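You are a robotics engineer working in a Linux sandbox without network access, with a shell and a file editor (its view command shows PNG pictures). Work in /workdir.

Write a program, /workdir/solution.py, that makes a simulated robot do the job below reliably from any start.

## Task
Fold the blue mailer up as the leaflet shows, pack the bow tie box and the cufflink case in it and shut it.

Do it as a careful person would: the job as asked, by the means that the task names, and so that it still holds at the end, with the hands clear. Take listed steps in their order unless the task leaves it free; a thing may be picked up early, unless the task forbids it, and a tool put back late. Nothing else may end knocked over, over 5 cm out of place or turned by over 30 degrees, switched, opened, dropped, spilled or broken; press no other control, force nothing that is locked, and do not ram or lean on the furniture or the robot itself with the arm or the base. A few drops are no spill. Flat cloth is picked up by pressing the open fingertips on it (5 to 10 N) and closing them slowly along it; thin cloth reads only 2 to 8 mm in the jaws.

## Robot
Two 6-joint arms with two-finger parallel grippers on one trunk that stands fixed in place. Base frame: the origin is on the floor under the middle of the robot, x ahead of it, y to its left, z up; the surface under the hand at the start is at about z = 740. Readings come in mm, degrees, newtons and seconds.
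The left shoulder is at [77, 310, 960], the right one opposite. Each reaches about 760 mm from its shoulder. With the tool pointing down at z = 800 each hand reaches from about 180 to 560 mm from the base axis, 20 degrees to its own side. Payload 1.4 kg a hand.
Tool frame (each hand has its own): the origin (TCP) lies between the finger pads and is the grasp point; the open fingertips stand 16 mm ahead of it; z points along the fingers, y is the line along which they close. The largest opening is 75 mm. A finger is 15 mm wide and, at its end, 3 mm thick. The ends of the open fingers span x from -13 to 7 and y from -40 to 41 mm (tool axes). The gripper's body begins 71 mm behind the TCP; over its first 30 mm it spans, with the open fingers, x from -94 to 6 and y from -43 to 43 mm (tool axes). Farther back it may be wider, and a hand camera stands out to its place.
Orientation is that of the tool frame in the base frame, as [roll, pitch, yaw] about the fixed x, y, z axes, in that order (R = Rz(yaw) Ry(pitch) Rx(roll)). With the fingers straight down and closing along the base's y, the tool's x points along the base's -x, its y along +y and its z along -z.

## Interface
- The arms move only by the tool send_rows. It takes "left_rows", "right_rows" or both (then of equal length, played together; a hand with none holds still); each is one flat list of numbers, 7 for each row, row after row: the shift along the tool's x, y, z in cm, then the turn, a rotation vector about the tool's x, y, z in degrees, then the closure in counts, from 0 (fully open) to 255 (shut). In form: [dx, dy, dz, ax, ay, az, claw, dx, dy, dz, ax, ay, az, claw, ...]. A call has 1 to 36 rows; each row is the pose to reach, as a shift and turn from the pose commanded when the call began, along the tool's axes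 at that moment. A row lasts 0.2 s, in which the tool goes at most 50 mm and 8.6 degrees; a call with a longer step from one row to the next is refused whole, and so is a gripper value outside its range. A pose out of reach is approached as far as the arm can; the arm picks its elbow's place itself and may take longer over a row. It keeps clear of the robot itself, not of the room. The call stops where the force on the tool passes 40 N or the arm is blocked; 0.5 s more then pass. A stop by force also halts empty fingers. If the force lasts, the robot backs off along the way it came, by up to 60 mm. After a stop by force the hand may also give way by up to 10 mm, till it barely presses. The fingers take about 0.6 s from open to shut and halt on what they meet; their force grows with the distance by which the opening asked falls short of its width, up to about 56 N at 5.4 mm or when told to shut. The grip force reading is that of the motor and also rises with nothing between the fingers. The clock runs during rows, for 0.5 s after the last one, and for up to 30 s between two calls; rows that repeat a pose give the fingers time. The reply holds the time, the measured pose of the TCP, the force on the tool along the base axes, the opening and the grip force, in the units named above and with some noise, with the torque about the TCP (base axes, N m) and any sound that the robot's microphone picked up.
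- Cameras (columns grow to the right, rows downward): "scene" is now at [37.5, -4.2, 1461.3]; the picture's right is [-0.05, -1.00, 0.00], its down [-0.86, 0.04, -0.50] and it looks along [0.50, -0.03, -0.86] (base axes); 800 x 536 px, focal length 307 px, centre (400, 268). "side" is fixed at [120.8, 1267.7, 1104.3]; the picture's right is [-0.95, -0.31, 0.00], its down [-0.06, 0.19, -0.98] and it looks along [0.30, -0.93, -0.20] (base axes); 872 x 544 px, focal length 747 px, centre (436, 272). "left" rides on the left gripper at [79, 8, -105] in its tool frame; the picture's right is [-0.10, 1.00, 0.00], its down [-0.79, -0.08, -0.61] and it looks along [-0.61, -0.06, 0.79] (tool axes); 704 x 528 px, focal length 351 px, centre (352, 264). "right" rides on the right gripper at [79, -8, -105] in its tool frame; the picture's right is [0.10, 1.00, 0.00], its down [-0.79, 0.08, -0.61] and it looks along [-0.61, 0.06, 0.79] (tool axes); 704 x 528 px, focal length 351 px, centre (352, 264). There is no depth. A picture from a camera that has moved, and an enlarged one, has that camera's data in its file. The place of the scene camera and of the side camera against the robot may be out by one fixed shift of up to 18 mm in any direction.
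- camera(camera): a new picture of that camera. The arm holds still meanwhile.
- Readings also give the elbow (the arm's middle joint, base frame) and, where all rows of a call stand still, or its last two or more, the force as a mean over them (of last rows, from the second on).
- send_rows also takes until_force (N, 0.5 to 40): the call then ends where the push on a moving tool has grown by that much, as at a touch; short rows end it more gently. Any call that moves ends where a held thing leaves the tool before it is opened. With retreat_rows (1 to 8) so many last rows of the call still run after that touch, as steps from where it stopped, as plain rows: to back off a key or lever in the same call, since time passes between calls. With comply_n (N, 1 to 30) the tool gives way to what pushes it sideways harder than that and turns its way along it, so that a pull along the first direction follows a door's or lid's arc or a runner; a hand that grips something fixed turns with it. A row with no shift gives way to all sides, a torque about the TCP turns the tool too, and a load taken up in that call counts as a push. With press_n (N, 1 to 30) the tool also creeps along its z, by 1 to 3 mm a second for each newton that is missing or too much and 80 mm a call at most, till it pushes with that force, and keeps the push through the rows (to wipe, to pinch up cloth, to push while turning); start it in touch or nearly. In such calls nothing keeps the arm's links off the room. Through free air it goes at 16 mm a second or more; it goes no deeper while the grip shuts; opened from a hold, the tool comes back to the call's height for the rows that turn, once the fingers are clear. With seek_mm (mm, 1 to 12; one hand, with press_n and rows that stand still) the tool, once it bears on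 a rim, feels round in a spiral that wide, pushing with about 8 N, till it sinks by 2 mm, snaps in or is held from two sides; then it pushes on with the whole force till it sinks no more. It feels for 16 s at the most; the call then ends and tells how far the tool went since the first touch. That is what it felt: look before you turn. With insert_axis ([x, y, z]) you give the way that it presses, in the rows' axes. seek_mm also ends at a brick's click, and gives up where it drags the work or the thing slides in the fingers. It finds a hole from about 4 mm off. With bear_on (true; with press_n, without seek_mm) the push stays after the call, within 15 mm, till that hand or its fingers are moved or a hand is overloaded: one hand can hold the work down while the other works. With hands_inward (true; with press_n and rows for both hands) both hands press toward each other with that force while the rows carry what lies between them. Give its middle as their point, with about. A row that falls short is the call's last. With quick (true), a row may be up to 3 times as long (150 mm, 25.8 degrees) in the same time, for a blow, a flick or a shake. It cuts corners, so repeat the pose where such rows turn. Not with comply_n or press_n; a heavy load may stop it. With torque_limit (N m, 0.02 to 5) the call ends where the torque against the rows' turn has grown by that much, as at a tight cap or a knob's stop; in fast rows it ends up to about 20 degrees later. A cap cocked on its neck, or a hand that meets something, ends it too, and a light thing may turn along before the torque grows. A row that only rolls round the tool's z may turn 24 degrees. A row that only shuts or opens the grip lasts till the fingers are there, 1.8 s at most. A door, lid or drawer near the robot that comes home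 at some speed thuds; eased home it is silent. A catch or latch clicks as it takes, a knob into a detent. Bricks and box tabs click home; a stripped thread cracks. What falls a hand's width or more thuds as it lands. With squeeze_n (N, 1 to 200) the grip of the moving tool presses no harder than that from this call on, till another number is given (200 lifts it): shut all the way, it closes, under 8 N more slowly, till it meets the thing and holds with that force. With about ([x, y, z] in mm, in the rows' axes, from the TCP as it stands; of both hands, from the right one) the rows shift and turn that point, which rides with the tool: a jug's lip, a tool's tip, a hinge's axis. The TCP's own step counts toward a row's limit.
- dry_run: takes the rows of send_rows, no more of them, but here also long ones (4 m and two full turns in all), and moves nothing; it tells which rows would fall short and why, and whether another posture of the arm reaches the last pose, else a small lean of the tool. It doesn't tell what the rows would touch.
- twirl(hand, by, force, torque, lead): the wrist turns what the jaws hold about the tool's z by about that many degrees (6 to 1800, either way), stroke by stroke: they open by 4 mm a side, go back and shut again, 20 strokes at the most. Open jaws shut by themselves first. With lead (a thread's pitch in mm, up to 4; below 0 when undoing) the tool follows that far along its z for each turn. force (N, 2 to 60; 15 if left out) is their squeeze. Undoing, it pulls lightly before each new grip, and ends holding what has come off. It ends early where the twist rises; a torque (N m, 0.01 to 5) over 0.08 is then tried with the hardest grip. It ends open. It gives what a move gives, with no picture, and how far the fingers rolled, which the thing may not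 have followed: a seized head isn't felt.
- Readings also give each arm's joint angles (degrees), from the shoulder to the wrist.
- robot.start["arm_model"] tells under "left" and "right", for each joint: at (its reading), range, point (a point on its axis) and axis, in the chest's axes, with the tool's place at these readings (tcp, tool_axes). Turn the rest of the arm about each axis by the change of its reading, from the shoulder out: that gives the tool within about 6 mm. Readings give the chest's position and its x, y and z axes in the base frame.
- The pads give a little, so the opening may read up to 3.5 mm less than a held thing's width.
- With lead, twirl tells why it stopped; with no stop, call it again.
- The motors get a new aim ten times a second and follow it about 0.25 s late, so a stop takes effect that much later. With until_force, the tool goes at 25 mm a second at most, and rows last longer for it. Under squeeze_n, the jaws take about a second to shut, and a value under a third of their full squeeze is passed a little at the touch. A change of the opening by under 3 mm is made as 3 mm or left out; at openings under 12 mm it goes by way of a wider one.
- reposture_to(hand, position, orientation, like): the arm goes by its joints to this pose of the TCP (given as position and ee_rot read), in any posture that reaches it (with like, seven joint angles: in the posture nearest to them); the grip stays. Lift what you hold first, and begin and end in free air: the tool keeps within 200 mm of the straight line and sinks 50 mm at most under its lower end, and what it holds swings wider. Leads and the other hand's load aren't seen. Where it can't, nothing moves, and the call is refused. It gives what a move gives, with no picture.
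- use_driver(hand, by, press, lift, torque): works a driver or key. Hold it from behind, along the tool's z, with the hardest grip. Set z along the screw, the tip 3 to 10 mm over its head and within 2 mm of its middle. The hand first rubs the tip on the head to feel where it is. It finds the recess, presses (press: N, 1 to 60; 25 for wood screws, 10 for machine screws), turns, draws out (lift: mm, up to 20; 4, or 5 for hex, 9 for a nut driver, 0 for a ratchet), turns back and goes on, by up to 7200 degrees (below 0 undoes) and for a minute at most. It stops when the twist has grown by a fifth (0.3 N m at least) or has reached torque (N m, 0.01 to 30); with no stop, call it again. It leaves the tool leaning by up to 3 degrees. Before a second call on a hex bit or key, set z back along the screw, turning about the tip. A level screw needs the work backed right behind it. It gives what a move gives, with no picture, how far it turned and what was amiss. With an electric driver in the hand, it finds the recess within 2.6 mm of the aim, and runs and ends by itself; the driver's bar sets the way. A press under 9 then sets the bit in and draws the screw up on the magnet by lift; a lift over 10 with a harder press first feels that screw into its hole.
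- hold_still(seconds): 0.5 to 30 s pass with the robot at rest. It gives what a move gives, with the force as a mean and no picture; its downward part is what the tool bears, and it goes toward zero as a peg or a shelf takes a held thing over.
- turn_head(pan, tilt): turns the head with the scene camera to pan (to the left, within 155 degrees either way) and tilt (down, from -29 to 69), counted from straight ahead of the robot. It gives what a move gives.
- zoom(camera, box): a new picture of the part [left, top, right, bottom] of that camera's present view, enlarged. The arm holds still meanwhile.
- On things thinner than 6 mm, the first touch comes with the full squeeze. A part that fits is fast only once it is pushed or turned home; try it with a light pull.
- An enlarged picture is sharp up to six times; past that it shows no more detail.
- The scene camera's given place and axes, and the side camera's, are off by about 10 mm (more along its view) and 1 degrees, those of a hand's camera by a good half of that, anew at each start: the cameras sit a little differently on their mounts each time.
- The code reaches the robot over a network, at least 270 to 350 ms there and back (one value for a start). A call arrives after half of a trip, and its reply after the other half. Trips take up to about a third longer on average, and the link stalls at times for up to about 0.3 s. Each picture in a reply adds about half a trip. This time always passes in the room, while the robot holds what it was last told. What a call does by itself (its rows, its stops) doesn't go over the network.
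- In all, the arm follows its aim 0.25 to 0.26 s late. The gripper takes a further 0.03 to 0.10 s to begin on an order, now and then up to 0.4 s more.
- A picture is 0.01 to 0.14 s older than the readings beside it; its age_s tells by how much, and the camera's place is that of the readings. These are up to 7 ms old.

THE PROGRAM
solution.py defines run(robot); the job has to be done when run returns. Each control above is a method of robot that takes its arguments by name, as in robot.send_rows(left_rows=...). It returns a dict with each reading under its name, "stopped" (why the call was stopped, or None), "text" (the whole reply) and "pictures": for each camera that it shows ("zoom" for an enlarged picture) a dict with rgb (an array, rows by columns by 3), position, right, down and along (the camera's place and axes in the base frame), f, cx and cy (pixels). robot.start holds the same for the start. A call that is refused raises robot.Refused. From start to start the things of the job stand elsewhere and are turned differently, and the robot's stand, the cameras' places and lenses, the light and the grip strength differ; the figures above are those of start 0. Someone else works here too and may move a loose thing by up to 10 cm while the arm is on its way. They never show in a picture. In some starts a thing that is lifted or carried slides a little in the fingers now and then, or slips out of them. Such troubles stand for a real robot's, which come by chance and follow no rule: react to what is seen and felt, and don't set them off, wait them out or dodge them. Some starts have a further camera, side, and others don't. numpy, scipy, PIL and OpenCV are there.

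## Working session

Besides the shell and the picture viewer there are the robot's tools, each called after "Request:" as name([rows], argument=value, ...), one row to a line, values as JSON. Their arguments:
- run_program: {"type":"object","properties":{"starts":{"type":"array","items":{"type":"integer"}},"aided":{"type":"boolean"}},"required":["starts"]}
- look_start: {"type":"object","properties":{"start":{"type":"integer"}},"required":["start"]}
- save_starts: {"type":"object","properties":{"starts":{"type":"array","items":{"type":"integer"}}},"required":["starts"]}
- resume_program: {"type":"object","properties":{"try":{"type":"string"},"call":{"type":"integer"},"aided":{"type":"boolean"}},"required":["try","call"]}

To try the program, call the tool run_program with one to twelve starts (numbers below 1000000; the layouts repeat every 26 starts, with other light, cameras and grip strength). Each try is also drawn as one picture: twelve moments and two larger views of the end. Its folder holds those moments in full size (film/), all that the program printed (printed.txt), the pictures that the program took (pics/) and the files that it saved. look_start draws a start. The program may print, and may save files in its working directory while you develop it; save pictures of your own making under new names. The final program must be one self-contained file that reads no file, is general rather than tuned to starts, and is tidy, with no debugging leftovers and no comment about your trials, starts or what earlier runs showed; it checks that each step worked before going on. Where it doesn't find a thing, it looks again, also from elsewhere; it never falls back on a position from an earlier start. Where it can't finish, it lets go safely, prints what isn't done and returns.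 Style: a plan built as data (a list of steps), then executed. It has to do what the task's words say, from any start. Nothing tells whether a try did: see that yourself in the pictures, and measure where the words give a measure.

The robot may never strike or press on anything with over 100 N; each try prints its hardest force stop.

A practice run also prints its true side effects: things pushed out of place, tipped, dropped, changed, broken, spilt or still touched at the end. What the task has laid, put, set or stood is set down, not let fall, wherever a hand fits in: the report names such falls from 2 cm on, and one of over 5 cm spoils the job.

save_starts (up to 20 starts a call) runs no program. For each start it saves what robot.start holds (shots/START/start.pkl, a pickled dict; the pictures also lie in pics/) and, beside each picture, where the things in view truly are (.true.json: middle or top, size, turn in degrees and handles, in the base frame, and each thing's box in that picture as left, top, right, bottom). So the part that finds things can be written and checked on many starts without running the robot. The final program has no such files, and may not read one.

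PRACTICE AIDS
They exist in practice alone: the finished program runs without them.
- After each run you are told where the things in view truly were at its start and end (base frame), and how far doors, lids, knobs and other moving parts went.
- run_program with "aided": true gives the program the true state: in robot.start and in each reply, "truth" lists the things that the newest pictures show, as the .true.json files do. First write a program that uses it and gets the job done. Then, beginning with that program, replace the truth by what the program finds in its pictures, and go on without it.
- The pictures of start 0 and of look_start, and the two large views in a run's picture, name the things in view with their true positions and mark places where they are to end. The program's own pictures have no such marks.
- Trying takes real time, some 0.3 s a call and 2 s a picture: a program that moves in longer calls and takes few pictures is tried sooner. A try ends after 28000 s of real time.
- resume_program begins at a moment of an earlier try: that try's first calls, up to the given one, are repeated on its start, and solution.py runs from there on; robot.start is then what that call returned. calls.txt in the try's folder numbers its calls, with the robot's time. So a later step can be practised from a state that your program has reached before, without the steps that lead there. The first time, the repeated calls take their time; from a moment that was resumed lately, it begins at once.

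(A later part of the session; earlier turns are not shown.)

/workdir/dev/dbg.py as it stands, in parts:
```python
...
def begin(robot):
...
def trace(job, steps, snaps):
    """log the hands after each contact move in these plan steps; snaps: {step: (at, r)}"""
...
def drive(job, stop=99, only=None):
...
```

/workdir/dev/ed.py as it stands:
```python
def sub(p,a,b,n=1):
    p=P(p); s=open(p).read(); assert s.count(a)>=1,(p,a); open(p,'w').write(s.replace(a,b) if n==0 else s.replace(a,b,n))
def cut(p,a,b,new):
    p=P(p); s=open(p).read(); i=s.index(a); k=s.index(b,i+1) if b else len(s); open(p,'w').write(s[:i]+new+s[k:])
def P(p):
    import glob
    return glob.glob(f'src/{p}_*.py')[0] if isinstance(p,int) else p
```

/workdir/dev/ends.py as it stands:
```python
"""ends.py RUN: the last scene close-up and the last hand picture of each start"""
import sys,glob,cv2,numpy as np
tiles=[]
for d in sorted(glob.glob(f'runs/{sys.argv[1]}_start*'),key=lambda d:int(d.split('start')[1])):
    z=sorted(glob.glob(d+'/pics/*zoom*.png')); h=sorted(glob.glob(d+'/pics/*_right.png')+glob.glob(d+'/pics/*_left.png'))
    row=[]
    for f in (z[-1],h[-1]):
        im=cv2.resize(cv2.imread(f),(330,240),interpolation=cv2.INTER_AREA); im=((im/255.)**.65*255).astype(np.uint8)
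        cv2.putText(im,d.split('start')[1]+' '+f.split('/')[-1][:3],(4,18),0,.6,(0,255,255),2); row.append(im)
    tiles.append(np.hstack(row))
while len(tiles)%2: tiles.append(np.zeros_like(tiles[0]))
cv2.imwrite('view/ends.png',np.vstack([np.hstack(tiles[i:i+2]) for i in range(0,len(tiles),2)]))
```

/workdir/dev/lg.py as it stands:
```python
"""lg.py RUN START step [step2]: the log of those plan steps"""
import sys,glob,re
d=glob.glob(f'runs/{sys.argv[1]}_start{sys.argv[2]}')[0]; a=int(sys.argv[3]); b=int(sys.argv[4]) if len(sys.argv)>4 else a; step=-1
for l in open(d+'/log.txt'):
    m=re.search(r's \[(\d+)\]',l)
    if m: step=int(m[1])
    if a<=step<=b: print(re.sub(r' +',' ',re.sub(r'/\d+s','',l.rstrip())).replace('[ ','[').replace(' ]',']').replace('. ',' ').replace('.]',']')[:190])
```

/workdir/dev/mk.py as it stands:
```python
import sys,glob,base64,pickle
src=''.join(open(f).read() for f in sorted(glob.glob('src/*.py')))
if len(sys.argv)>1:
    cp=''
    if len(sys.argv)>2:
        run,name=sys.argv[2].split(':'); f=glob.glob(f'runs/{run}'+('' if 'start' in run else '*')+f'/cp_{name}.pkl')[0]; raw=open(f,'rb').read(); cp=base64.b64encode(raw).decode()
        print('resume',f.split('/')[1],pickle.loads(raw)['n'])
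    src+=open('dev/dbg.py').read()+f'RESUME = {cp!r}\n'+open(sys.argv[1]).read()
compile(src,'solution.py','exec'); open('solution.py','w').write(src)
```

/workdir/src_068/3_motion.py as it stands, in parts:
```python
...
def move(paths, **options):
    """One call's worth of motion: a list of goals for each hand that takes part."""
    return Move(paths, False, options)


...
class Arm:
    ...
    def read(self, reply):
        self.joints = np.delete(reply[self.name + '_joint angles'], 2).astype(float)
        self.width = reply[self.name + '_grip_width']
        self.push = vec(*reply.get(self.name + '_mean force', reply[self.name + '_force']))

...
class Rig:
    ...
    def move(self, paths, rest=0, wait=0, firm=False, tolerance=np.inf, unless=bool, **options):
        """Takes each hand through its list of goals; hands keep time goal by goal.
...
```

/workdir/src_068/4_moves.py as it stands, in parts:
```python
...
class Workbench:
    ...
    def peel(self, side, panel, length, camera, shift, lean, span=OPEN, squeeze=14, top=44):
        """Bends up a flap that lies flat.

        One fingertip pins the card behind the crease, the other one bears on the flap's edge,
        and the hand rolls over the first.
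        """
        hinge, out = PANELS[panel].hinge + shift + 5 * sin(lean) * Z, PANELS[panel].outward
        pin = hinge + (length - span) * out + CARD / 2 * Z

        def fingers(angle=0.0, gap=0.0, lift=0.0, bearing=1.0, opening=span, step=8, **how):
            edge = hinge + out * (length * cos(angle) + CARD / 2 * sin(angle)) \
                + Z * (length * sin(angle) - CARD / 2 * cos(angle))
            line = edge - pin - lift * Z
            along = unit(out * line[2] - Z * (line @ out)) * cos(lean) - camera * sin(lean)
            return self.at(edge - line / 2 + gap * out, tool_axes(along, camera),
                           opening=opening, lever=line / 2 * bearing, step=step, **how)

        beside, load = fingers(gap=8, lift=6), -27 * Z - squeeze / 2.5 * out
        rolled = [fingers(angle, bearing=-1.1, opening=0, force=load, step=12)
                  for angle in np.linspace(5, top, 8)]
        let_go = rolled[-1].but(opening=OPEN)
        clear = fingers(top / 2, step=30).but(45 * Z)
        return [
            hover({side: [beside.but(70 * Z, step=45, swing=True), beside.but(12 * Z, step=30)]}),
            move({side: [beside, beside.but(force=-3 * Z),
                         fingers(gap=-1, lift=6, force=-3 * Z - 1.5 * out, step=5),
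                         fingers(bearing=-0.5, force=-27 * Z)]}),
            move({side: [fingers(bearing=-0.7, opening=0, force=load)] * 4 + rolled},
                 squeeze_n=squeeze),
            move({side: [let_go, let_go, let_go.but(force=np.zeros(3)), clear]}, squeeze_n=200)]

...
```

View /workdir/view/ends.png

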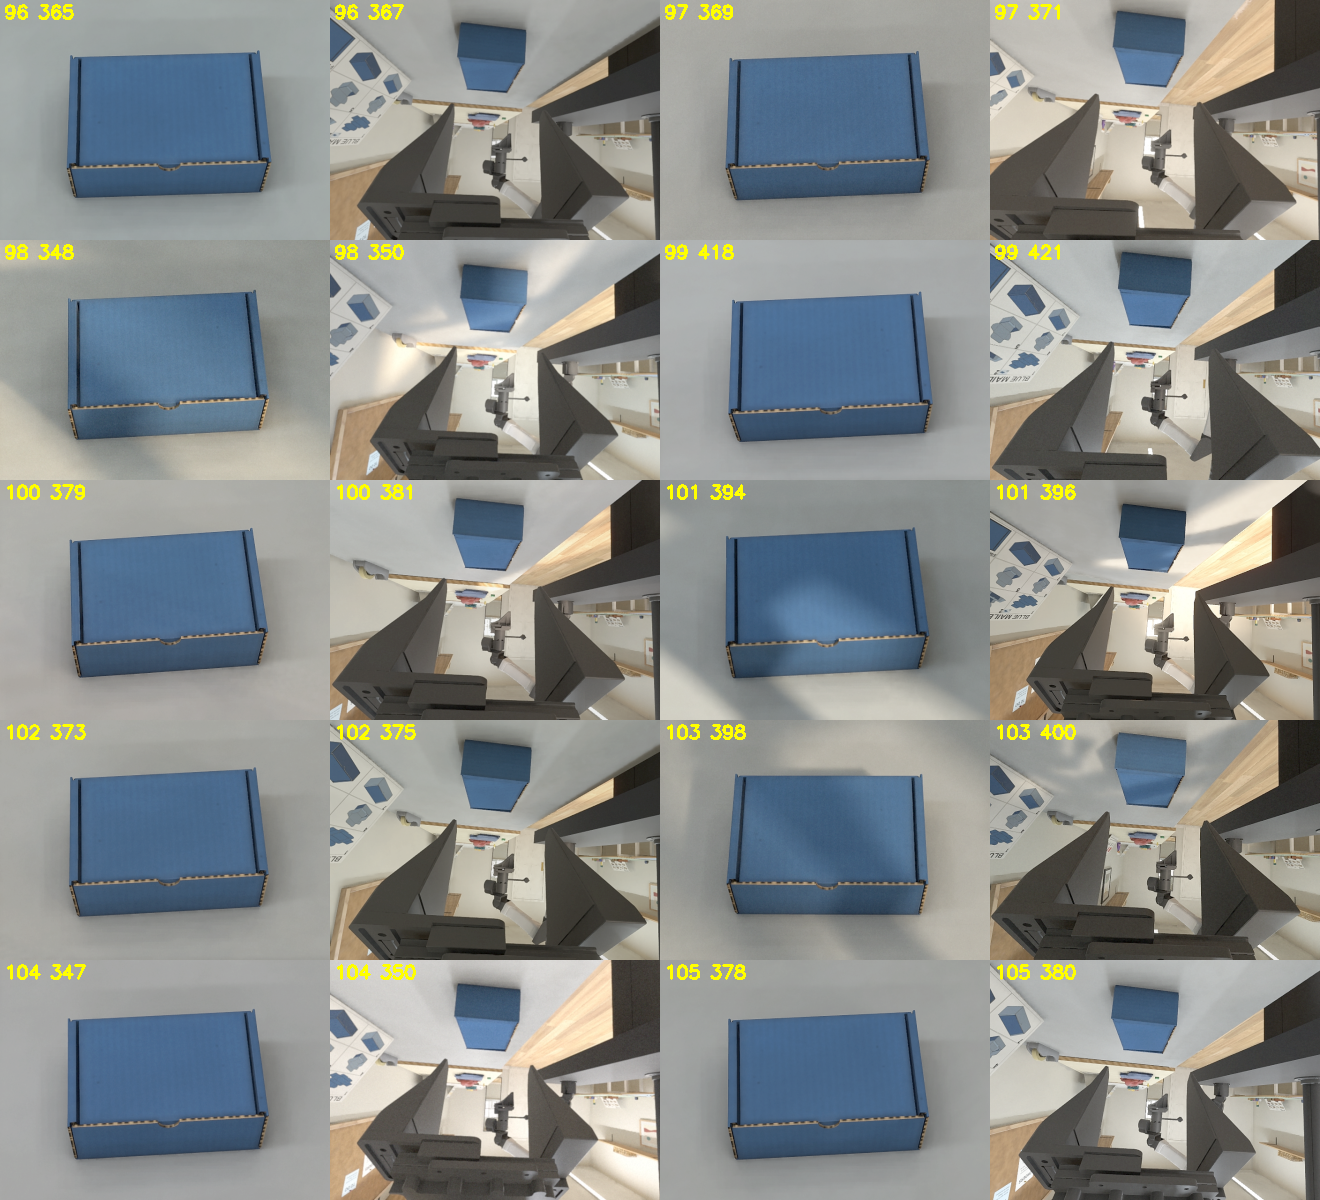

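```bash
cd /workdir; for s in 14 27 30 33 39 41; do echo == $s; python3 dev/lg.py 064 $s 6 6 | cut -c1-150 | grep -v '^[0-9]* \[' ; done; head -c 600 runs/068_start101/calls.txt; ls runs/068_start101/pics | tr '\n' ' ' | sed 's/[0-9]*_[a-z]*.json //g' | tail -c 700
```

```text
== 14
79  r[-44.1 -94.7 -0.8] F[-0 -3 25] w74.7 M[397 -83 741] y-7 t0
80  r[-42.5 -79.7 18.8] F[-2 -6 18] w53.6 F=10 M[397 -81 742] y-7 t0
81  r[-40.2 -86.9 59.4] F[3 3 -2] w74.7 F=10 M[397 -80 742] y-7 t0
83 see 0.99 [393.6 -79.3 -6.7] err [-3.4 0.7 0.3] t0 F=6/10
87  r[-43.6 -96.5 -0.7] F[-0 -4 26] w74.4 F=10 M[397 -80 742] y-7 t0
88  r[-42.2 -83.7 22.4] F[-2 -8 21] w61.8 F=52 M[397 -80 741] y-7 t0
89  r[-40.4 -87.4 57.9] F[5 5 -2] w74.7 F=22 M[396 -79 742] y-7 t0
91 see 0.99 [392.6 -78.8 -6.8] err [-3.4 0.2 0.2] t0 F=22/22
== 27
65  r[-45.7 -95.9 0] F[0 -6 26] w74.5 M[410 -106 742] y-4 t0
66  r[-45.3 -82.4 22.6] F[-2 -8 21] w62.8 F=42 M[410 -106 741] y-4 t0
67  r[-39.8 -85.6 58.4] F[2 3 -1] w74.8 F=16 M[410 -104 742] y-4 t0
69 see 0.98 [398.3 -107.3 -4] err [-11.7 -3.3 0] t0 F=15/16
== 30
79  r[-41.7 -96 1.4] F[-1 -4 27] w74.8 M[408 -94 742] y5 t0
80  r[-42.3 -82.9 24.1] F[3 -4 20] w63.1 F=42 M[408 -94 741] y5 t0
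81  r[-38.7 -88.6 58.3] F[5 2 -0] w75.0 F=16 M[408 -92 742] y5 t0
83 see 0.99 [410.6 -99.1 4.4] err [2.6 -7.1 -0.6] t0 F=19/16
== 33
87  l[41.7 -95.6 0.4] F[2 -5 26] w74.6 M[400 82 741] y-179 t0
88  l[41.1 -74.1 14.6] F[-2 -1 16] w38.6 F=8 M[401 81 742] y-179 t0
89  l[39.8 -89.5 58.3] F[-2 2 -0] w75.0 F=8 M[399 79 742] y-178 t0
91 see 0.99 [404.7 89.5 -177] err [5.7 10.5 1] t0 F=1/8
95  l[42.2 -96.7 0.3] F[-2 -4 25] w74.8 F=8 M[399 79 742] y-178 t0
96 !! stopped in row 11 (left hand): the force on the tool passed its limit at 40 N (the readings are from after the stop); the commanded pose is now 
96 PRINT bend up the front wall: a move was stopped in row 11 (left hand): the force on the tool passed its limit at 40 N (the readings are from after
97  l[40.6 -68.8 131.7] F[-3 1 -2] w75.0 F=11 M[399 77 742] y-179 t0
98  r[174 564 250.5] F[2 -2 -3] w0.0 F=11 M[399 77 742] y-179 t0
99  l[129.6 -396.1 166.2] F[-4 -2 1] w75.0 F=11 M[399 77 742] y-179 t0
101  r[173.7 559.2 179] F[0 -1 2] w0.0 F=11 M[399 77 742] y-179 t0
104 see 0.99 [404.6 86.9 -177.3] err [5.6 9.9 1.7] t0 F=3/11
108  l[41.6 -96.6 0.3] F[-1 -5 25] w74.8 F=11 M[399 77 742] y-179 t0
109  l[41.6 -83.8 22.7] F[1 -7 20] w61.5 F=54 M[399 77 741] y-179 t0
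110  l[40.4 -88.6 59] F[-5 4 -1] w74.5 F=24 M[399 76 742] y-178 t0
112 see 1.00 [403.6 86.2 -177.1] err [4.6 10.2 0.9] t0 F=26/24
== 39
104  r[-44.6 -97.8 0.8] F[-0 -4 28] w74.7 M[408 -101 742] y-4 t0
105  r[-44.7 -83.7 24.4] F[1 -5 20] w62.0 F=42 M[408 -100 741] y-4 t0
106  r[-39.8 -86.9 56.5] F[0 0 -1] w75.0 F=16 M[408 -99 742] y-4 t0
108 see 1.00 [402.6 -93 -2.8] err [-5.4 6 1.2] t0 F=14/16
== 41
87  r[-43.1 -96.1 -0.7] F[2 -4 25] w74.2 M[406 -109 742] y1 t0
88  r[-43.4 -77.4 16.3] F[-3 -5 18] w45.4 F=5 M[406 -108 742] y1 t0
89  r[-40.6 -87.5 58] F[4 3 -1] w75.0 F=5 M[405 -105 742] y1 t0
91 see 1.00 [407.1 -98.7 2.1] err [2.1 6.3 1.1] t0 F=6/5
95  r[-42.6 -96 -0.9] F[-1 -4 24] w74.9 F=5 M[405 -105 742] y1 t0
96  r[-43.3 -82.3 22.4] F[-2 -7 20] w62.6 F=47 M[405 -104 741] y1 t0
97  r[-41.6 -86.6 58.9] F[5 3 -2] w74.6 F=19 M[405 -102 742] y1 t0
99 see 1.00 [406.7 -95.7 1.9] err [1.7 6.3 0.9] t0 F=20/19
1 1.5 s reposture_to
2 2.9 s reposture_to
3 4.3 s turn_head
4 4.7 s camera
5 5.8 s zoom
6 7.1 s send_rows
7 7.4 s zoom
8 10.7 s send_rows
9 11.0 s camera
10 13.3 s send_rows
11 13.7 s camera
12 16.0 s send_rows
13 16.4 s camera
14 19.0 s send_rows
15 19.4 s camera
16 24.4 s send_rows
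17 24.8 s camera
18 27.8 s send_rows
19 28.2 s camera
20 31.0 s send_rows
21 31.4 s zoom
22 36.1 s send_rows
23 36.5 s camera
24 38.8 s send_rows
25 39.3 s camera
26 41.6 s send_rows
27 42.0 s camera
28 44.8 s send_rows
29 45.2 s camera
30 50.3 s send_rows
31 50.6 s camera
32 53.7 s send_rows
33 54.1 s camera
34 5.png 123_zoom.png 126_zoom.png 137_zoom.png 141_zoom.png 151_zoom.png 154_zoom.png 160_zoom.png 164_zoom.png 169_zoom.png 173_zoom.png 177_zoom.png 185_zoom.png 192_zoom.png 195_zoom.png 200_zoom.png 207_zoom.png 214_zoom.png 217_zoom.png 221_zoom.png 227_zoom.png 244_zoom.png 248_zoom.png 252_zoom.png 271_zoom.png 272_zoom.png 273_zoom.png 276_left.png 288_zoom.png 289_zoom.png 290_zoom.png 291_zoom.png 293_zoom.png 295_right.png 306_zoom.png 307_zoom.png 308_zoom.png 310_right.png 321_zoom.png 322_zoom.png 323_zoom.png 325_right.png 337_zoom.png 338_zoom.png 339_zoom.png 342_zoom.png 355_zoom.png 357_right.png 362_zoom.png 373_zoom.png 376_right.png 380_zoom.png 394_zoom.png 396_right.png 
```

```bash
cd /workdir && python3 - <<'E'
import cv2,numpy as np
t=[]
for n in '288_zoom 293_zoom 295_right 306_zoom 307_zoom 308_zoom 310_right 321_zoom 323_zoom 325_right 337_zoom 339_zoom'.split():
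    im=cv2.resize(cv2.imread(f'runs/068_start101/pics/{n}.png'),(360,250),interpolation=cv2.INTER_AREA); im=((im/255.)**.65*255).astype(np.uint8)
    cv2.putText(im,n,(4,18),0,.6,(0,255,255),2); t.append(im)
cv2.imwrite('view/s.png',np.vstack([np.hstack(t[i:i+4]) for i in range(0,12,4)]))
E
sed -n 246,300p runs/068_start101/calls.txt | awk '{printf "%s:%s:%s ", $1,$2,substr($4,1,4)}'; echo; for s in 14 27 30 33 39 41; do python3 dev/lg.py 064 $s 7 7 | grep -o 'w[0-9.]* T=[0-9]*' | tr '\n' ' '; echo; done
```

```text
246:591.5:zoom 247:592.4:zoom 248:593.0:zoom 249:595.4:send 250:595.8:came 251:598.3:send 252:600.0:send 253:602.0:send 254:604.2:send 255:606.6:send 256:607.9:send 257:609.0:repo 258:610.6:send 259:611.7:repo 260:612.7:send 261:613.1:zoom 262:614.0:zoom 263:614.6:zoom 264:619.3:send 265:619.7:came 266:621.5:send 267:623.2:send 268:625.5:send 269:627.9:send 270:629.2:send 271:631.1:send 272:632.6:send 273:634.2:send 274:637.7:send 275:638.1:zoom 276:639.0:zoom 277:639.6:zoom 278:642.2:send 279:642.5:came 280:645.0:send 281:646.6:send 282:648.7:send 283:654.0:send 284:655.3:send 285:657.4:send 286:658.8:send 287:660.5:send 288:662.2:send 289:664.8:send 290:665.2:zoom 291:666.1:zoom 292:666.8:zoom 293:667.5:dry_ 294:671.6:send 295:671.9:zoom 296:675.5:send 297:681.9:send 298:684.7:send 299:687.6:send 300:693.3:send 
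w60.3 T=41 w75.1 T=16 
w47.6 T=17 w74.8 T=17 
w48.8 T=16 w74.8 T=16 
w45.9 T=14 w74.8 T=14 
w56.7 T=38 w74.7 T=14 
w27.8 T=15 w75.0 T=15 
```

View /workdir/view/s.png

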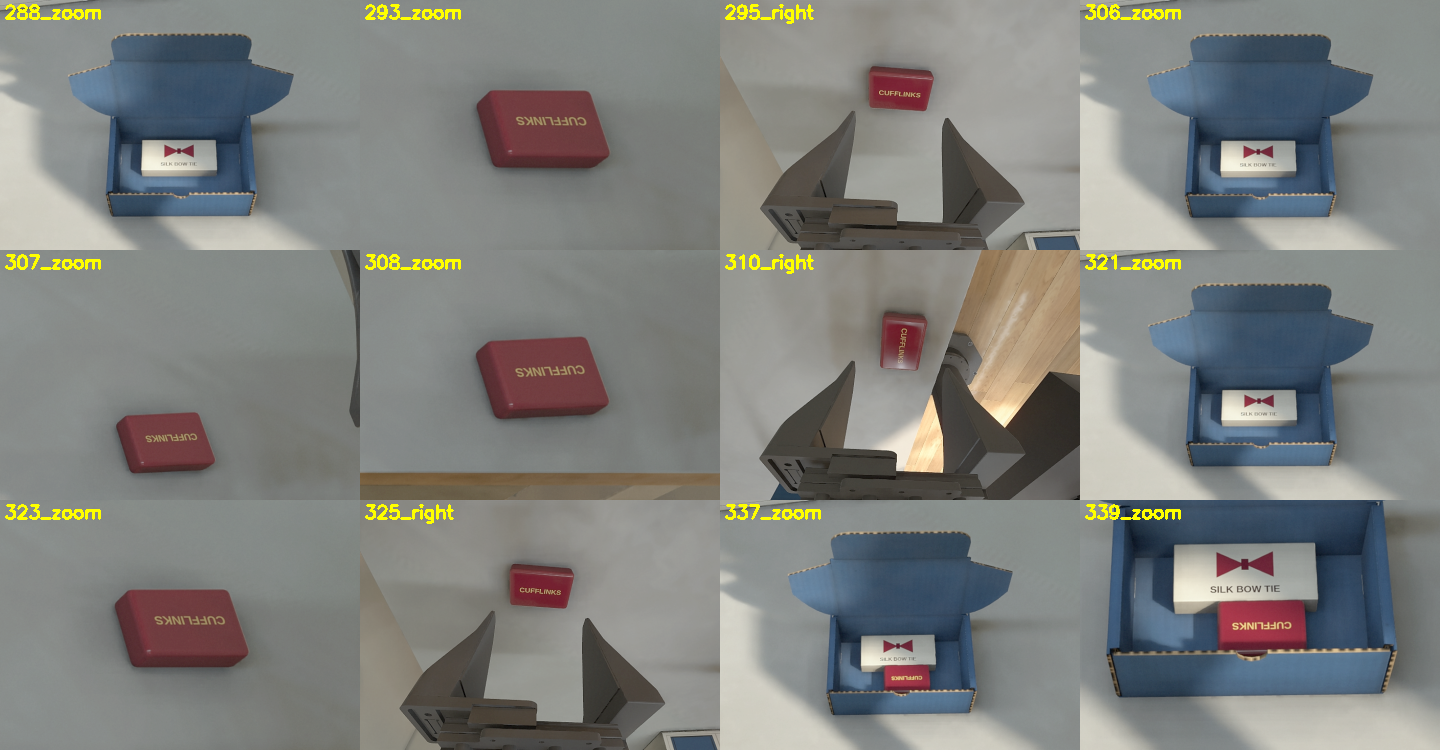

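```bash
cd /workdir && python3 - <<'E'
exec(open('dev/ed.py').read())
sub(4,'''        and the hand rolls over the first.
''','''        and the hand rolls over the first. The jaws close only part way, should the edge slip.
''')
sub(4,'''        rolled = [fingers(angle, bearing=-1.1, opening=0, force=load, step=12)''','''        rolled = [fingers(angle, bearing=-1.1, opening=span - 25, force=load, step=12)''')
sub(4,'''            move({side: [fingers(bearing=-0.7, opening=0, force=load)] * 4 + rolled},''','''            move({side: [fingers(bearing=-0.7, opening=span - 25, force=load)] * 4 + rolled},''')
E
cat > dev/x.py <<'E'
def run(robot):
    j=begin(robot); trace(j,range(3,22),{}); drive(j,8)
E
python3 dev/mk.py dev/x.py 064_start33:6
```

```text
resume 064_start33 83
```

Request:
resume_program(try="064_start33", call=83, aided=true)

```text
start 33: the program ran to its end; ended at 182 s after 16 calls; force stops 0; side effects: none; picture: runs/069_start33/film.png
truly, at the start (base frame, mm): blue mailer middle [426.0, -64.0, 741.0], turned -128.0 degrees; bow tie box middle [303.0, 322.0, 749.0], turned -12.0 degrees; blue mailer inside top [429.0, -67.0, 743.0], turned -128.0 degrees; cufflink case middle [359.0, -355.0, 751.0], turned 140.0 degrees; blue mailer right front ear middle [279.0, -103.0, 741.0], turned to -0.0 degrees (shut 90.0, open 0.0); blue mailer right outer wall middle [344.0, -168.0, 741.0], turned to -0.0 degrees (shut 90.0, open 0.0); blue mailer right wall top middle [321.0, -196.0, 741.0], turned to 0.0 degrees (shut 90.0, open 0.0); blue mailer right inner wall middle [299.0, -225.0, 741.0], turned to 0.0 degrees (shut 90.0, open 0.0); blue mailer left front ear middle [430.0, 88.0, 741.0], turned to -0.0 degrees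 (shut 90.0, open 0.0); blue mailer front wall middle [354.0, -7.0, 741.0], turned to 0.0 degrees (shut 90.0, open 0.0); blue mailer right back ear middle [422.0, -216.0, 741.0], turned to 0.0 degrees (shut 90.0, open 0.0); blue mailer left outer wall middle [508.0, 39.0, 741.0], turned to -0.0 degrees (shut 90.0, open 0.0); blue mailer back wall middle [499.0, -122.0, 741.0], turned to -0.0 degrees (shut 90.0, open 0.0); blue mailer left wall top middle [531.0, 68.0, 741.0], turned to 0.0 degrees (shut 90.0, open 0.0); blue mailer left inner wall middle [553.0, 97.0, 741.0], turned to 0.0 degrees (shut 90.0, open 0.0); blue mailer right lid wing middle [501.0, -266.0, 741.0], turned to 0.0 degrees (shut 90.0, open 0.0)
truly, at the end (base frame, mm): blue mailer middle [401.0, 87.0, 742.0], turned -179.0 degrees; bow tie box middle [377.0, 455.0, 749.0], turned -91.0 degrees; blue mailer inside top [401.0, 83.0, 743.0], turned -179.0 degrees; cufflink case middle [351.0, -474.0, 751.0], turned -91.0 degrees; blue mailer right front ear middle [277.0, 174.0, 750.0], turned to 0.1 degrees (shut 90.0, open 0.0); blue mailer front wall middle [398.0, 178.0, 750.0], turned to 15.5 degrees (shut 90.0, open 0.0); blue mailer tuck flap middle [407.0, -183.0, 748.0], turned to 13.0 degrees (shut 90.0, open 0.0); blue mailer left front ear middle [520.0, 179.0, 750.0], turned to 0.0 degrees (shut 90.0, open 0.0); blue mailer right outer wall middle [269.0, 84.0, 742.0], turned to 0.0 degrees (shut 90.0, open 0.0); blue mailer right lid wing middle [293.0, -100.0, 742.0], turned to 0.1 degrees (shut 90.0, open 0.0); blue mailer right wall top middle [232.0, 83.0, 742.0], turned to -0.0 degrees (shut 90.0, open 0.0); blue mailer right inner wall middle [195.0, 82.0, 742.0], turned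 to 0.0 degrees (shut 90.0, open 0.0)
truly, parts that move: blue mailer right front ear turns from 90 (shut) to 0 (open) degrees: -0 at the start, -0 to 0.1 on the way, 0.1 at the end; blue mailer right outer wall turns from 90 (shut) to 0 (open) degrees: -0 at the start, -0 to 0.1 on the way, 0 at the end; blue mailer right wall top turns from 90 (shut) to 0 (open) degrees: 0 at the start, 0 to 0 on the way, -0 at the end; blue mailer right inner wall turns from 90 (shut) to 0 (open) degrees: 0 at the start, 0 to 0 on the way, 0 at the end; blue mailer left front ear turns from 90 (shut) to 0 (open) degrees: -0 at the start, -0 to -0 on the way, 0 at the end; blue mailer front wall turns from 90 (shut) to 0 (open) degrees: 0 at the start, 0 to 41.2 on the way, 15.5 at the end; blue mailer right back ear turns from 90 (shut) to 0 (open) degrees: 0 at the start, 0 to 0 on the way, 0 at the end; blue mailer left outer wall turns from 90 (shut) to 0 (open) degrees: -0 at the start, -0 to -0 on the way, -0 at the end
```

```bash
cd /workdir && cut -c1-170 runs/069_start33/log.txt
```

```text
83/148s [6] bend up the front wall
87/155s     . l[ 43.1 -96.3   0.5] F[ 1. -3. 26.] w74.5  M[400.  82. 741.] y-179 t0
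88/158s     . l[ 43.6 -84.3  22.9] F[ 0. -7. 20.] w62.7 F=41 M[401.  82. 741.] y-179 t0
89/161s     . l[ 39.2 -89.3  58.4] F[-3.  3. -2.] w74.8 F=16 M[400.  81. 742.] y-179 t0
91/164s   see 1.00 [ 405.1   90.6 -177.2] err [5.1 9.6 1.8] t0 F=12/16 
91/164s [7] bend up the tuck flap
95/172s     . r[ 37.9 269.3   1.8] F[ 2.  3. 26.] w74.4  M[400.  81. 742.] y-179 t0
96/176s     . r[ 39.5 260.1  20.4] F[-1.  3. 19.] w55.6 T=15 M[400.  83. 742.] y-179 t0
97/178s     . r[ 30.8 262.8  56. ] F[-5. -3. -1.] w75.0 T=13 M[401.  87. 742.] y-179 t0
99/181s   see 0.99 [ 405.3   96.4 -177.4] err [4.3 9.4 1.6] t0 T=17/13 
99/181s DONE
```

```bash
cd /workdir; python3 dev/mk.py; grep -c "development only" solution.py; tail -12 solution.py
```

```text
0
            job.withdraw()
    return False


def run(robot):
    job = Job(robot)
    plan = make_plan(job)
    for index, step in enumerate(plan):
        if not carry_out(job, step):
            print('Not done:', '; '.join(left.what for left in plan[index:]))
            return
    print('The mailer is folded, packed and shut.')
```

Request:
run_program(starts=[106,107,108,109,110,111,112,113,114,115,116,117])

```text
start 106: the program ran to its end; ended at 1008 s after 405 calls; force stops 1, the hardest at 55 N; side effects: none; picture: runs/070_start106/film.png
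truly, at the start (base frame, mm): blue mailer middle [474.0, 107.0, 741.0], turned -57.0 degrees; bow tie box middle [426.0, 407.0, 749.0], turned -28.0 degrees; blue mailer inside top [477.0, 109.0, 743.0], turned -57.0 degrees; cufflink case middle [355.0, -130.0, 751.0], turned -104.0 degrees; blue mailer left inner wall middle [362.0, 279.0, 741.0], turned to 0.0 degrees (shut 90.0, open 0.0); blue mailer left wall top middle [382.0, 249.0, 741.0], turned to 0.0 degrees (shut 90.0, open 0.0); blue mailer left front ear middle [331.0, 159.0, 741.0], turned to -0.0 degrees (shut 90.0, open 0.0); blue mailer left outer wall middle [402.0, 218.0, 741.0], turned to -0.0 degrees (shut 90.0, open 0.0); blue mailer front wall middle [396.0, 57.0, 741.0], turned to 0.0 degrees (shut 90.0, open 0.0); blue mailer right front ear middle [463.0, -44.0, 741.0], turned to -0.0 degrees (shut 90.0, open 0.0); blue mailer left back ear middle [484.0, 258.0, 741.0], turned to 0.0 degrees (shut 90.0, open 0.0); blue mailer right outer wall middle [546.0, -4.0, 741.0], turned to -0.0 degrees (shut 90.0, open 0.0); blue mailer left lid wing middle [567.0, 301.0, 741.0], turned to 0.0 degrees (shut 90.0, open 0.0); blue mailer right wall top middle [566.0, -35.0, 741.0], turned to 0.0 degrees (shut 90.0, open 0.0); blue mailer back wall middle [552.0, 158.0, 741.0], turned to -0.0 degrees (shut 90.0, open 0.0); blue mailer right inner wall middle [585.0, -65.0, 741.0], turned to 0.0 degrees (shut 90.0, open 0.0)
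truly, at the end (base frame, mm): blue mailer middle [453.0, 11.0, 741.0], turned -84.0 degrees; bow tie box middle [483.0, 25.0, 752.0], turned 96.0 degrees; blue mailer inside top [457.0, 12.0, 743.0], turned -84.0 degrees; cufflink case middle [436.0, 1.0, 754.0], turned -84.0 degrees; blue mailer left wall top middle [443.0, 106.0, 809.0], turned to 87.0 degrees (shut 90.0, open 0.0); blue mailer left front ear middle [410.0, 102.0, 774.0], turned to 89.5 degrees (shut 90.0, open 0.0); blue mailer left outer wall middle [443.0, 109.0, 775.0], turned to 89.6 degrees (shut 90.0, open 0.0); blue mailer left inner wall middle [443.0, 102.0, 776.0], turned to 92.4 degrees (shut 90.0, open 0.0); blue mailer left lid wing middle [445.0, 98.0, 781.0], turned to 89.1 degrees (shut 90.0, open 0.0)
truly, parts that move: blue mailer left inner wall turns from 90 (shut) to 0 (open) degrees: 0 at the start, -0.1 to 109.7 on the way, 92.4 at the end; blue mailer left wall top turns from 90 (shut) to 0 (open) degrees: 0 at the start, -0.1 to 98.9 on the way, 87 at the end; blue mailer left front ear turns from 90 (shut) to 0 (open) degrees: -0 at the start, -7.9 to 158.7 on the way, 89.5 at the end; blue mailer left outer wall turns from 90 (shut) to 0 (open) degrees: -0 at the start, -0 to 90.4 on the way, 89.6 at the end; blue mailer front wall turns from 90 (shut) to 0 (open) degrees: 0 at the start, 0 to 140.2 on the way, 89.4 at the end; blue mailer right front ear turns from 90 (shut) to 0 (open) degrees: -0 at the start, -7.9 to 160.6 on the way, 89.5 at the end; blue mailer left back ear turns from 90 (shut) to 0 (open) degrees: 0 at the start, -33.6 to 150.4 on the way, 89.5 at the end; blue mailer right outer wall turns from 90 (shut) to 0 (open) degrees: -0 at the start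, -0 to 90.4 on the way, 89.6 at the end
click the left tabs home: a move was stopped in row 6 (left hand): the force on the tool passed its limit at 55 N (the readings are from after the stop); the commanded pose is now the measured one
The mailer is folded, packed and shut.

start 107: the program ran to its end; ended at 816 s after 336 calls; force stops 1, the hardest at 40 N; side effects: none; picture: runs/070_start107/film.png
truly, at the start (base frame, mm): blue mailer middle [467.0, 150.0, 741.0], turned -163.0 degrees; bow tie box middle [541.0, 377.0, 749.0], turned -59.0 degrees; blue mailer inside top [468.0, 146.0, 743.0], turned -163.0 degrees; cufflink case middle [519.0, -406.0, 751.0], turned -173.0 degrees; blue mailer front wall middle [440.0, 238.0, 741.0], turned to 0.0 degrees (shut 90.0, open 0.0); blue mailer right front ear middle [324.0, 202.0, 741.0], turned to -0.0 degrees (shut 90.0, open 0.0)
truly, at the end (base frame, mm): blue mailer middle [436.0, -6.0, 741.0], turned -88.0 degrees; bow tie box middle [465.0, -2.0, 752.0], turned -88.0 degrees; blue mailer inside top [440.0, -6.0, 743.0], turned -88.0 degrees; blue mailer right front ear middle [407.0, -103.0, 774.0], turned to 89.5 degrees (shut 90.0, open 0.0); blue mailer right wall top middle [440.0, -101.0, 809.0], turned to 81.3 degrees (shut 90.0, open 0.0); blue mailer right outer wall middle [440.0, -105.0, 775.0], turned to 89.6 degrees (shut 90.0, open 0.0); blue mailer left wall top middle [432.0, 89.0, 809.0], turned to 81.6 degrees (shut 90.0, open 0.0); blue mailer left front ear middle [399.0, 87.0, 774.0], turned to 89.5 degrees (shut 90.0, open 0.0); blue mailer right inner wall middle [440.0, -98.0, 777.0], turned to 98.0 degrees (shut 90.0, open 0.0)
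truly, parts that move: blue mailer front wall turns from 90 (shut) to 0 (open) degrees: 0 at the start, 0 to 140.5 on the way, 89.3 at the end; blue mailer right front ear turns from 90 (shut) to 0 (open) degrees: -0 at the start, -8.7 to 157.5 on the way, 89.5 at the end; blue mailer left front ear turns from 90 (shut) to 0 (open) degrees: -0 at the start, -8.7 to 160.5 on the way, 89.5 at the end; blue mailer right outer wall turns from 90 (shut) to 0 (open) degrees: -0 at the start, -0 to 90.4 on the way, 89.6 at the end; blue mailer right wall top turns from 90 (shut) to 0 (open) degrees: -0 at the start, -0 to 98.4 on the way, 81.3 at the end; blue mailer right inner wall turns from 90 (shut) to 0 (open) degrees: -0 at the start, -0 to 99.2 on the way, 98 at the end; blue mailer left outer wall turns from 90 (shut) to 0 (open) degrees: -0 at the start, -0 to 90.4 on the way, 89.6 at the end; blue mailer back wall turns from 90 (shut) to 0 (open) degrees: -0 at the start, -0 to 152.1 on the way, 91.1 at the end
move the bow tie box out of the way: the bow tie box is no longer where it was
bend up the front wall: a move was stopped in row 12 (left hand): the force on the tool passed its limit at 40 N (the readings are from after the stop); the commanded pose is now the measured one
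The mailer is folded, packed and shut.

start 108: the program ran to its end; ended at 888 s after 355 calls; force stops 1, the hardest at 40 N; side effects: none; picture: runs/070_start108/film.png
truly, at the start (base frame, mm): blue mailer middle [447.0, 2.0, 741.0], turned 38.0 degrees; bow tie box middle [533.0, 450.0, 749.0], turned 56.0 degrees; blue mailer inside top [444.0, 5.0, 743.0], turned 38.0 degrees; cufflink case middle [506.0, -296.0, 751.0], turned 116.0 degrees; blue mailer lid middle [335.0, 148.0, 741.0], turned to -0.0 degrees (shut 90.0, open 0.0); blue mailer right lid wing middle [423.0, 216.0, 741.0], turned to 0.0 degrees (shut 90.0, open 0.0); blue mailer back wall middle [390.0, 76.0, 741.0], turned to -0.0 degrees (shut 90.0, open 0.0); blue mailer tuck flap middle [282.0, 217.0, 741.0], turned to -0.0 degrees (shut 90.0, open 0.0); blue mailer right back ear middle [487.0, 148.0, 741.0], turned to 0.0 degrees (shut 90.0, open 0.0); blue mailer left lid wing middle [246.0, 80.0, 741.0], turned to -0.0 degrees (shut 90.0, open 0.0); blue mailer left back ear middle [295.0, 1.0, 741.0], turned to 0.0 degrees (shut 90.0, open 0.0); blue mailer right outer wall middle [551.0, 83.0, 741.0], turned to -0.0 degrees (shut 90.0, open 0.0); blue mailer right wall top middle [580.0, 105.0, 741.0], turned to 0.0 degrees (shut 90.0, open 0.0); blue mailer left outer wall middle [342.0, -78.0, 741.0], turned to -0.0 degrees (shut 90.0, open 0.0); blue mailer right inner wall middle [609.0, 127.0, 741.0], turned to 0.0 degrees (shut 90.0, open 0.0); blue mailer left wall top middle [313.0, -101.0, 741.0], turned to -0.0 degrees (shut 90.0, open 0.0)
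truly, at the end (base frame, mm): blue mailer middle [432.0, 4.0, 741.0], turned -87.0 degrees; bow tie box middle [464.0, 9.0, 752.0], turned 92.0 degrees; blue mailer inside top [436.0, 4.0, 743.0], turned -87.0 degrees; cufflink case middle [415.0, -8.0, 754.0], turned 93.0 degrees; blue mailer right front ear middle [404.0, -93.0, 774.0], turned to 89.5 degrees (shut 90.0, open 0.0); blue mailer left wall top middle [428.0, 99.0, 809.0], turned to 85.3 degrees (shut 90.0, open 0.0); blue mailer left front ear middle [395.0, 97.0, 774.0], turned to 89.5 degrees (shut 90.0, open 0.0); blue mailer right wall top middle [437.0, -91.0, 809.0], turned to 82.8 degrees (shut 90.0, open 0.0); blue mailer left outer wall middle [427.0, 102.0, 775.0], turned to 89.6 degrees (shut 90.0, open 0.0); blue mailer right outer wall middle [437.0, -95.0, 775.0], turned to 89.6 degrees (shut 90.0, open 0.0)
truly, parts that move: blue mailer lid turns from 90 (shut) to 0 (open) degrees: -0 at the start, -11 to 91.3 on the way, 91.3 at the end; blue mailer right lid wing turns from 90 (shut) to 0 (open) degrees: 0 at the start, -0.6 to 92 on the way, 89.1 at the end; blue mailer back wall turns from 90 (shut) to 0 (open) degrees: -0 at the start, -0 to 153.9 on the way, 91 at the end; blue mailer tuck flap turns from 90 (shut) to 0 (open) degrees: -0 at the start, -0 to 122.2 on the way, 88.3 at the end; blue mailer right back ear turns from 90 (shut) to 0 (open) degrees: 0 at the start, -55 to 149.7 on the way, 89.5 at the end; blue mailer left lid wing turns from 90 (shut) to 0 (open) degrees: -0 at the start, -0 to 92.9 on the way, 89.1 at the end; blue mailer left back ear turns from 90 (shut) to 0 (open) degrees: 0 at the start, -55 to 152.8 on the way, 89.5 at the end; blue mailer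 right outer wall turns from 90 (shut) to 0 (open) degrees: -0 at the start, -0 to 90.4 on the way, 89.6 at the end
roll the left side wall in: a move was stopped in row 6 (left hand): the force on the tool passed its limit at 40 N (the readings are from after the stop); the commanded pose is now the measured one
The mailer is folded, packed and shut.

start 109: the program ran to its end; ended at 926 s after 377 calls; force stops 1, the hardest at 48 N; side effects: none; picture: runs/070_start109/film.png
truly, at the start (base frame, mm): blue mailer middle [369.0, -16.0, 741.0], turned -108.0 degrees; bow tie box middle [599.0, 265.0, 749.0], turned -139.0 degrees; blue mailer inside top [373.0, -18.0, 743.0], turned -108.0 degrees; cufflink case middle [318.0, -315.0, 751.0], turned -94.0 degrees; blue mailer right inner wall middle [307.0, -212.0, 741.0], turned to 0.0 degrees (shut 90.0, open 0.0); blue mailer left inner wall middle [432.0, 179.0, 741.0], turned to 0.0 degrees (shut 90.0, open 0.0); blue mailer right wall top middle [318.0, -177.0, 741.0], turned to 0.0 degrees (shut 90.0, open 0.0); blue mailer left front ear middle [320.0, 127.0, 741.0], turned to -0.0 degrees (shut 90.0, open 0.0); blue mailer left wall top middle [421.0, 144.0, 741.0], turned to 0.0 degrees (shut 90.0, open 0.0); blue mailer right outer wall middle [329.0, -142.0, 741.0], turned to -0.0 degrees (shut 90.0, open 0.0); blue mailer left outer wall middle [410.0, 109.0, 741.0], turned to -0.0 degrees (shut 90.0, open 0.0); blue mailer right back ear middle [419.0, -160.0, 741.0], turned to 0.0 degrees (shut 90.0, open 0.0)
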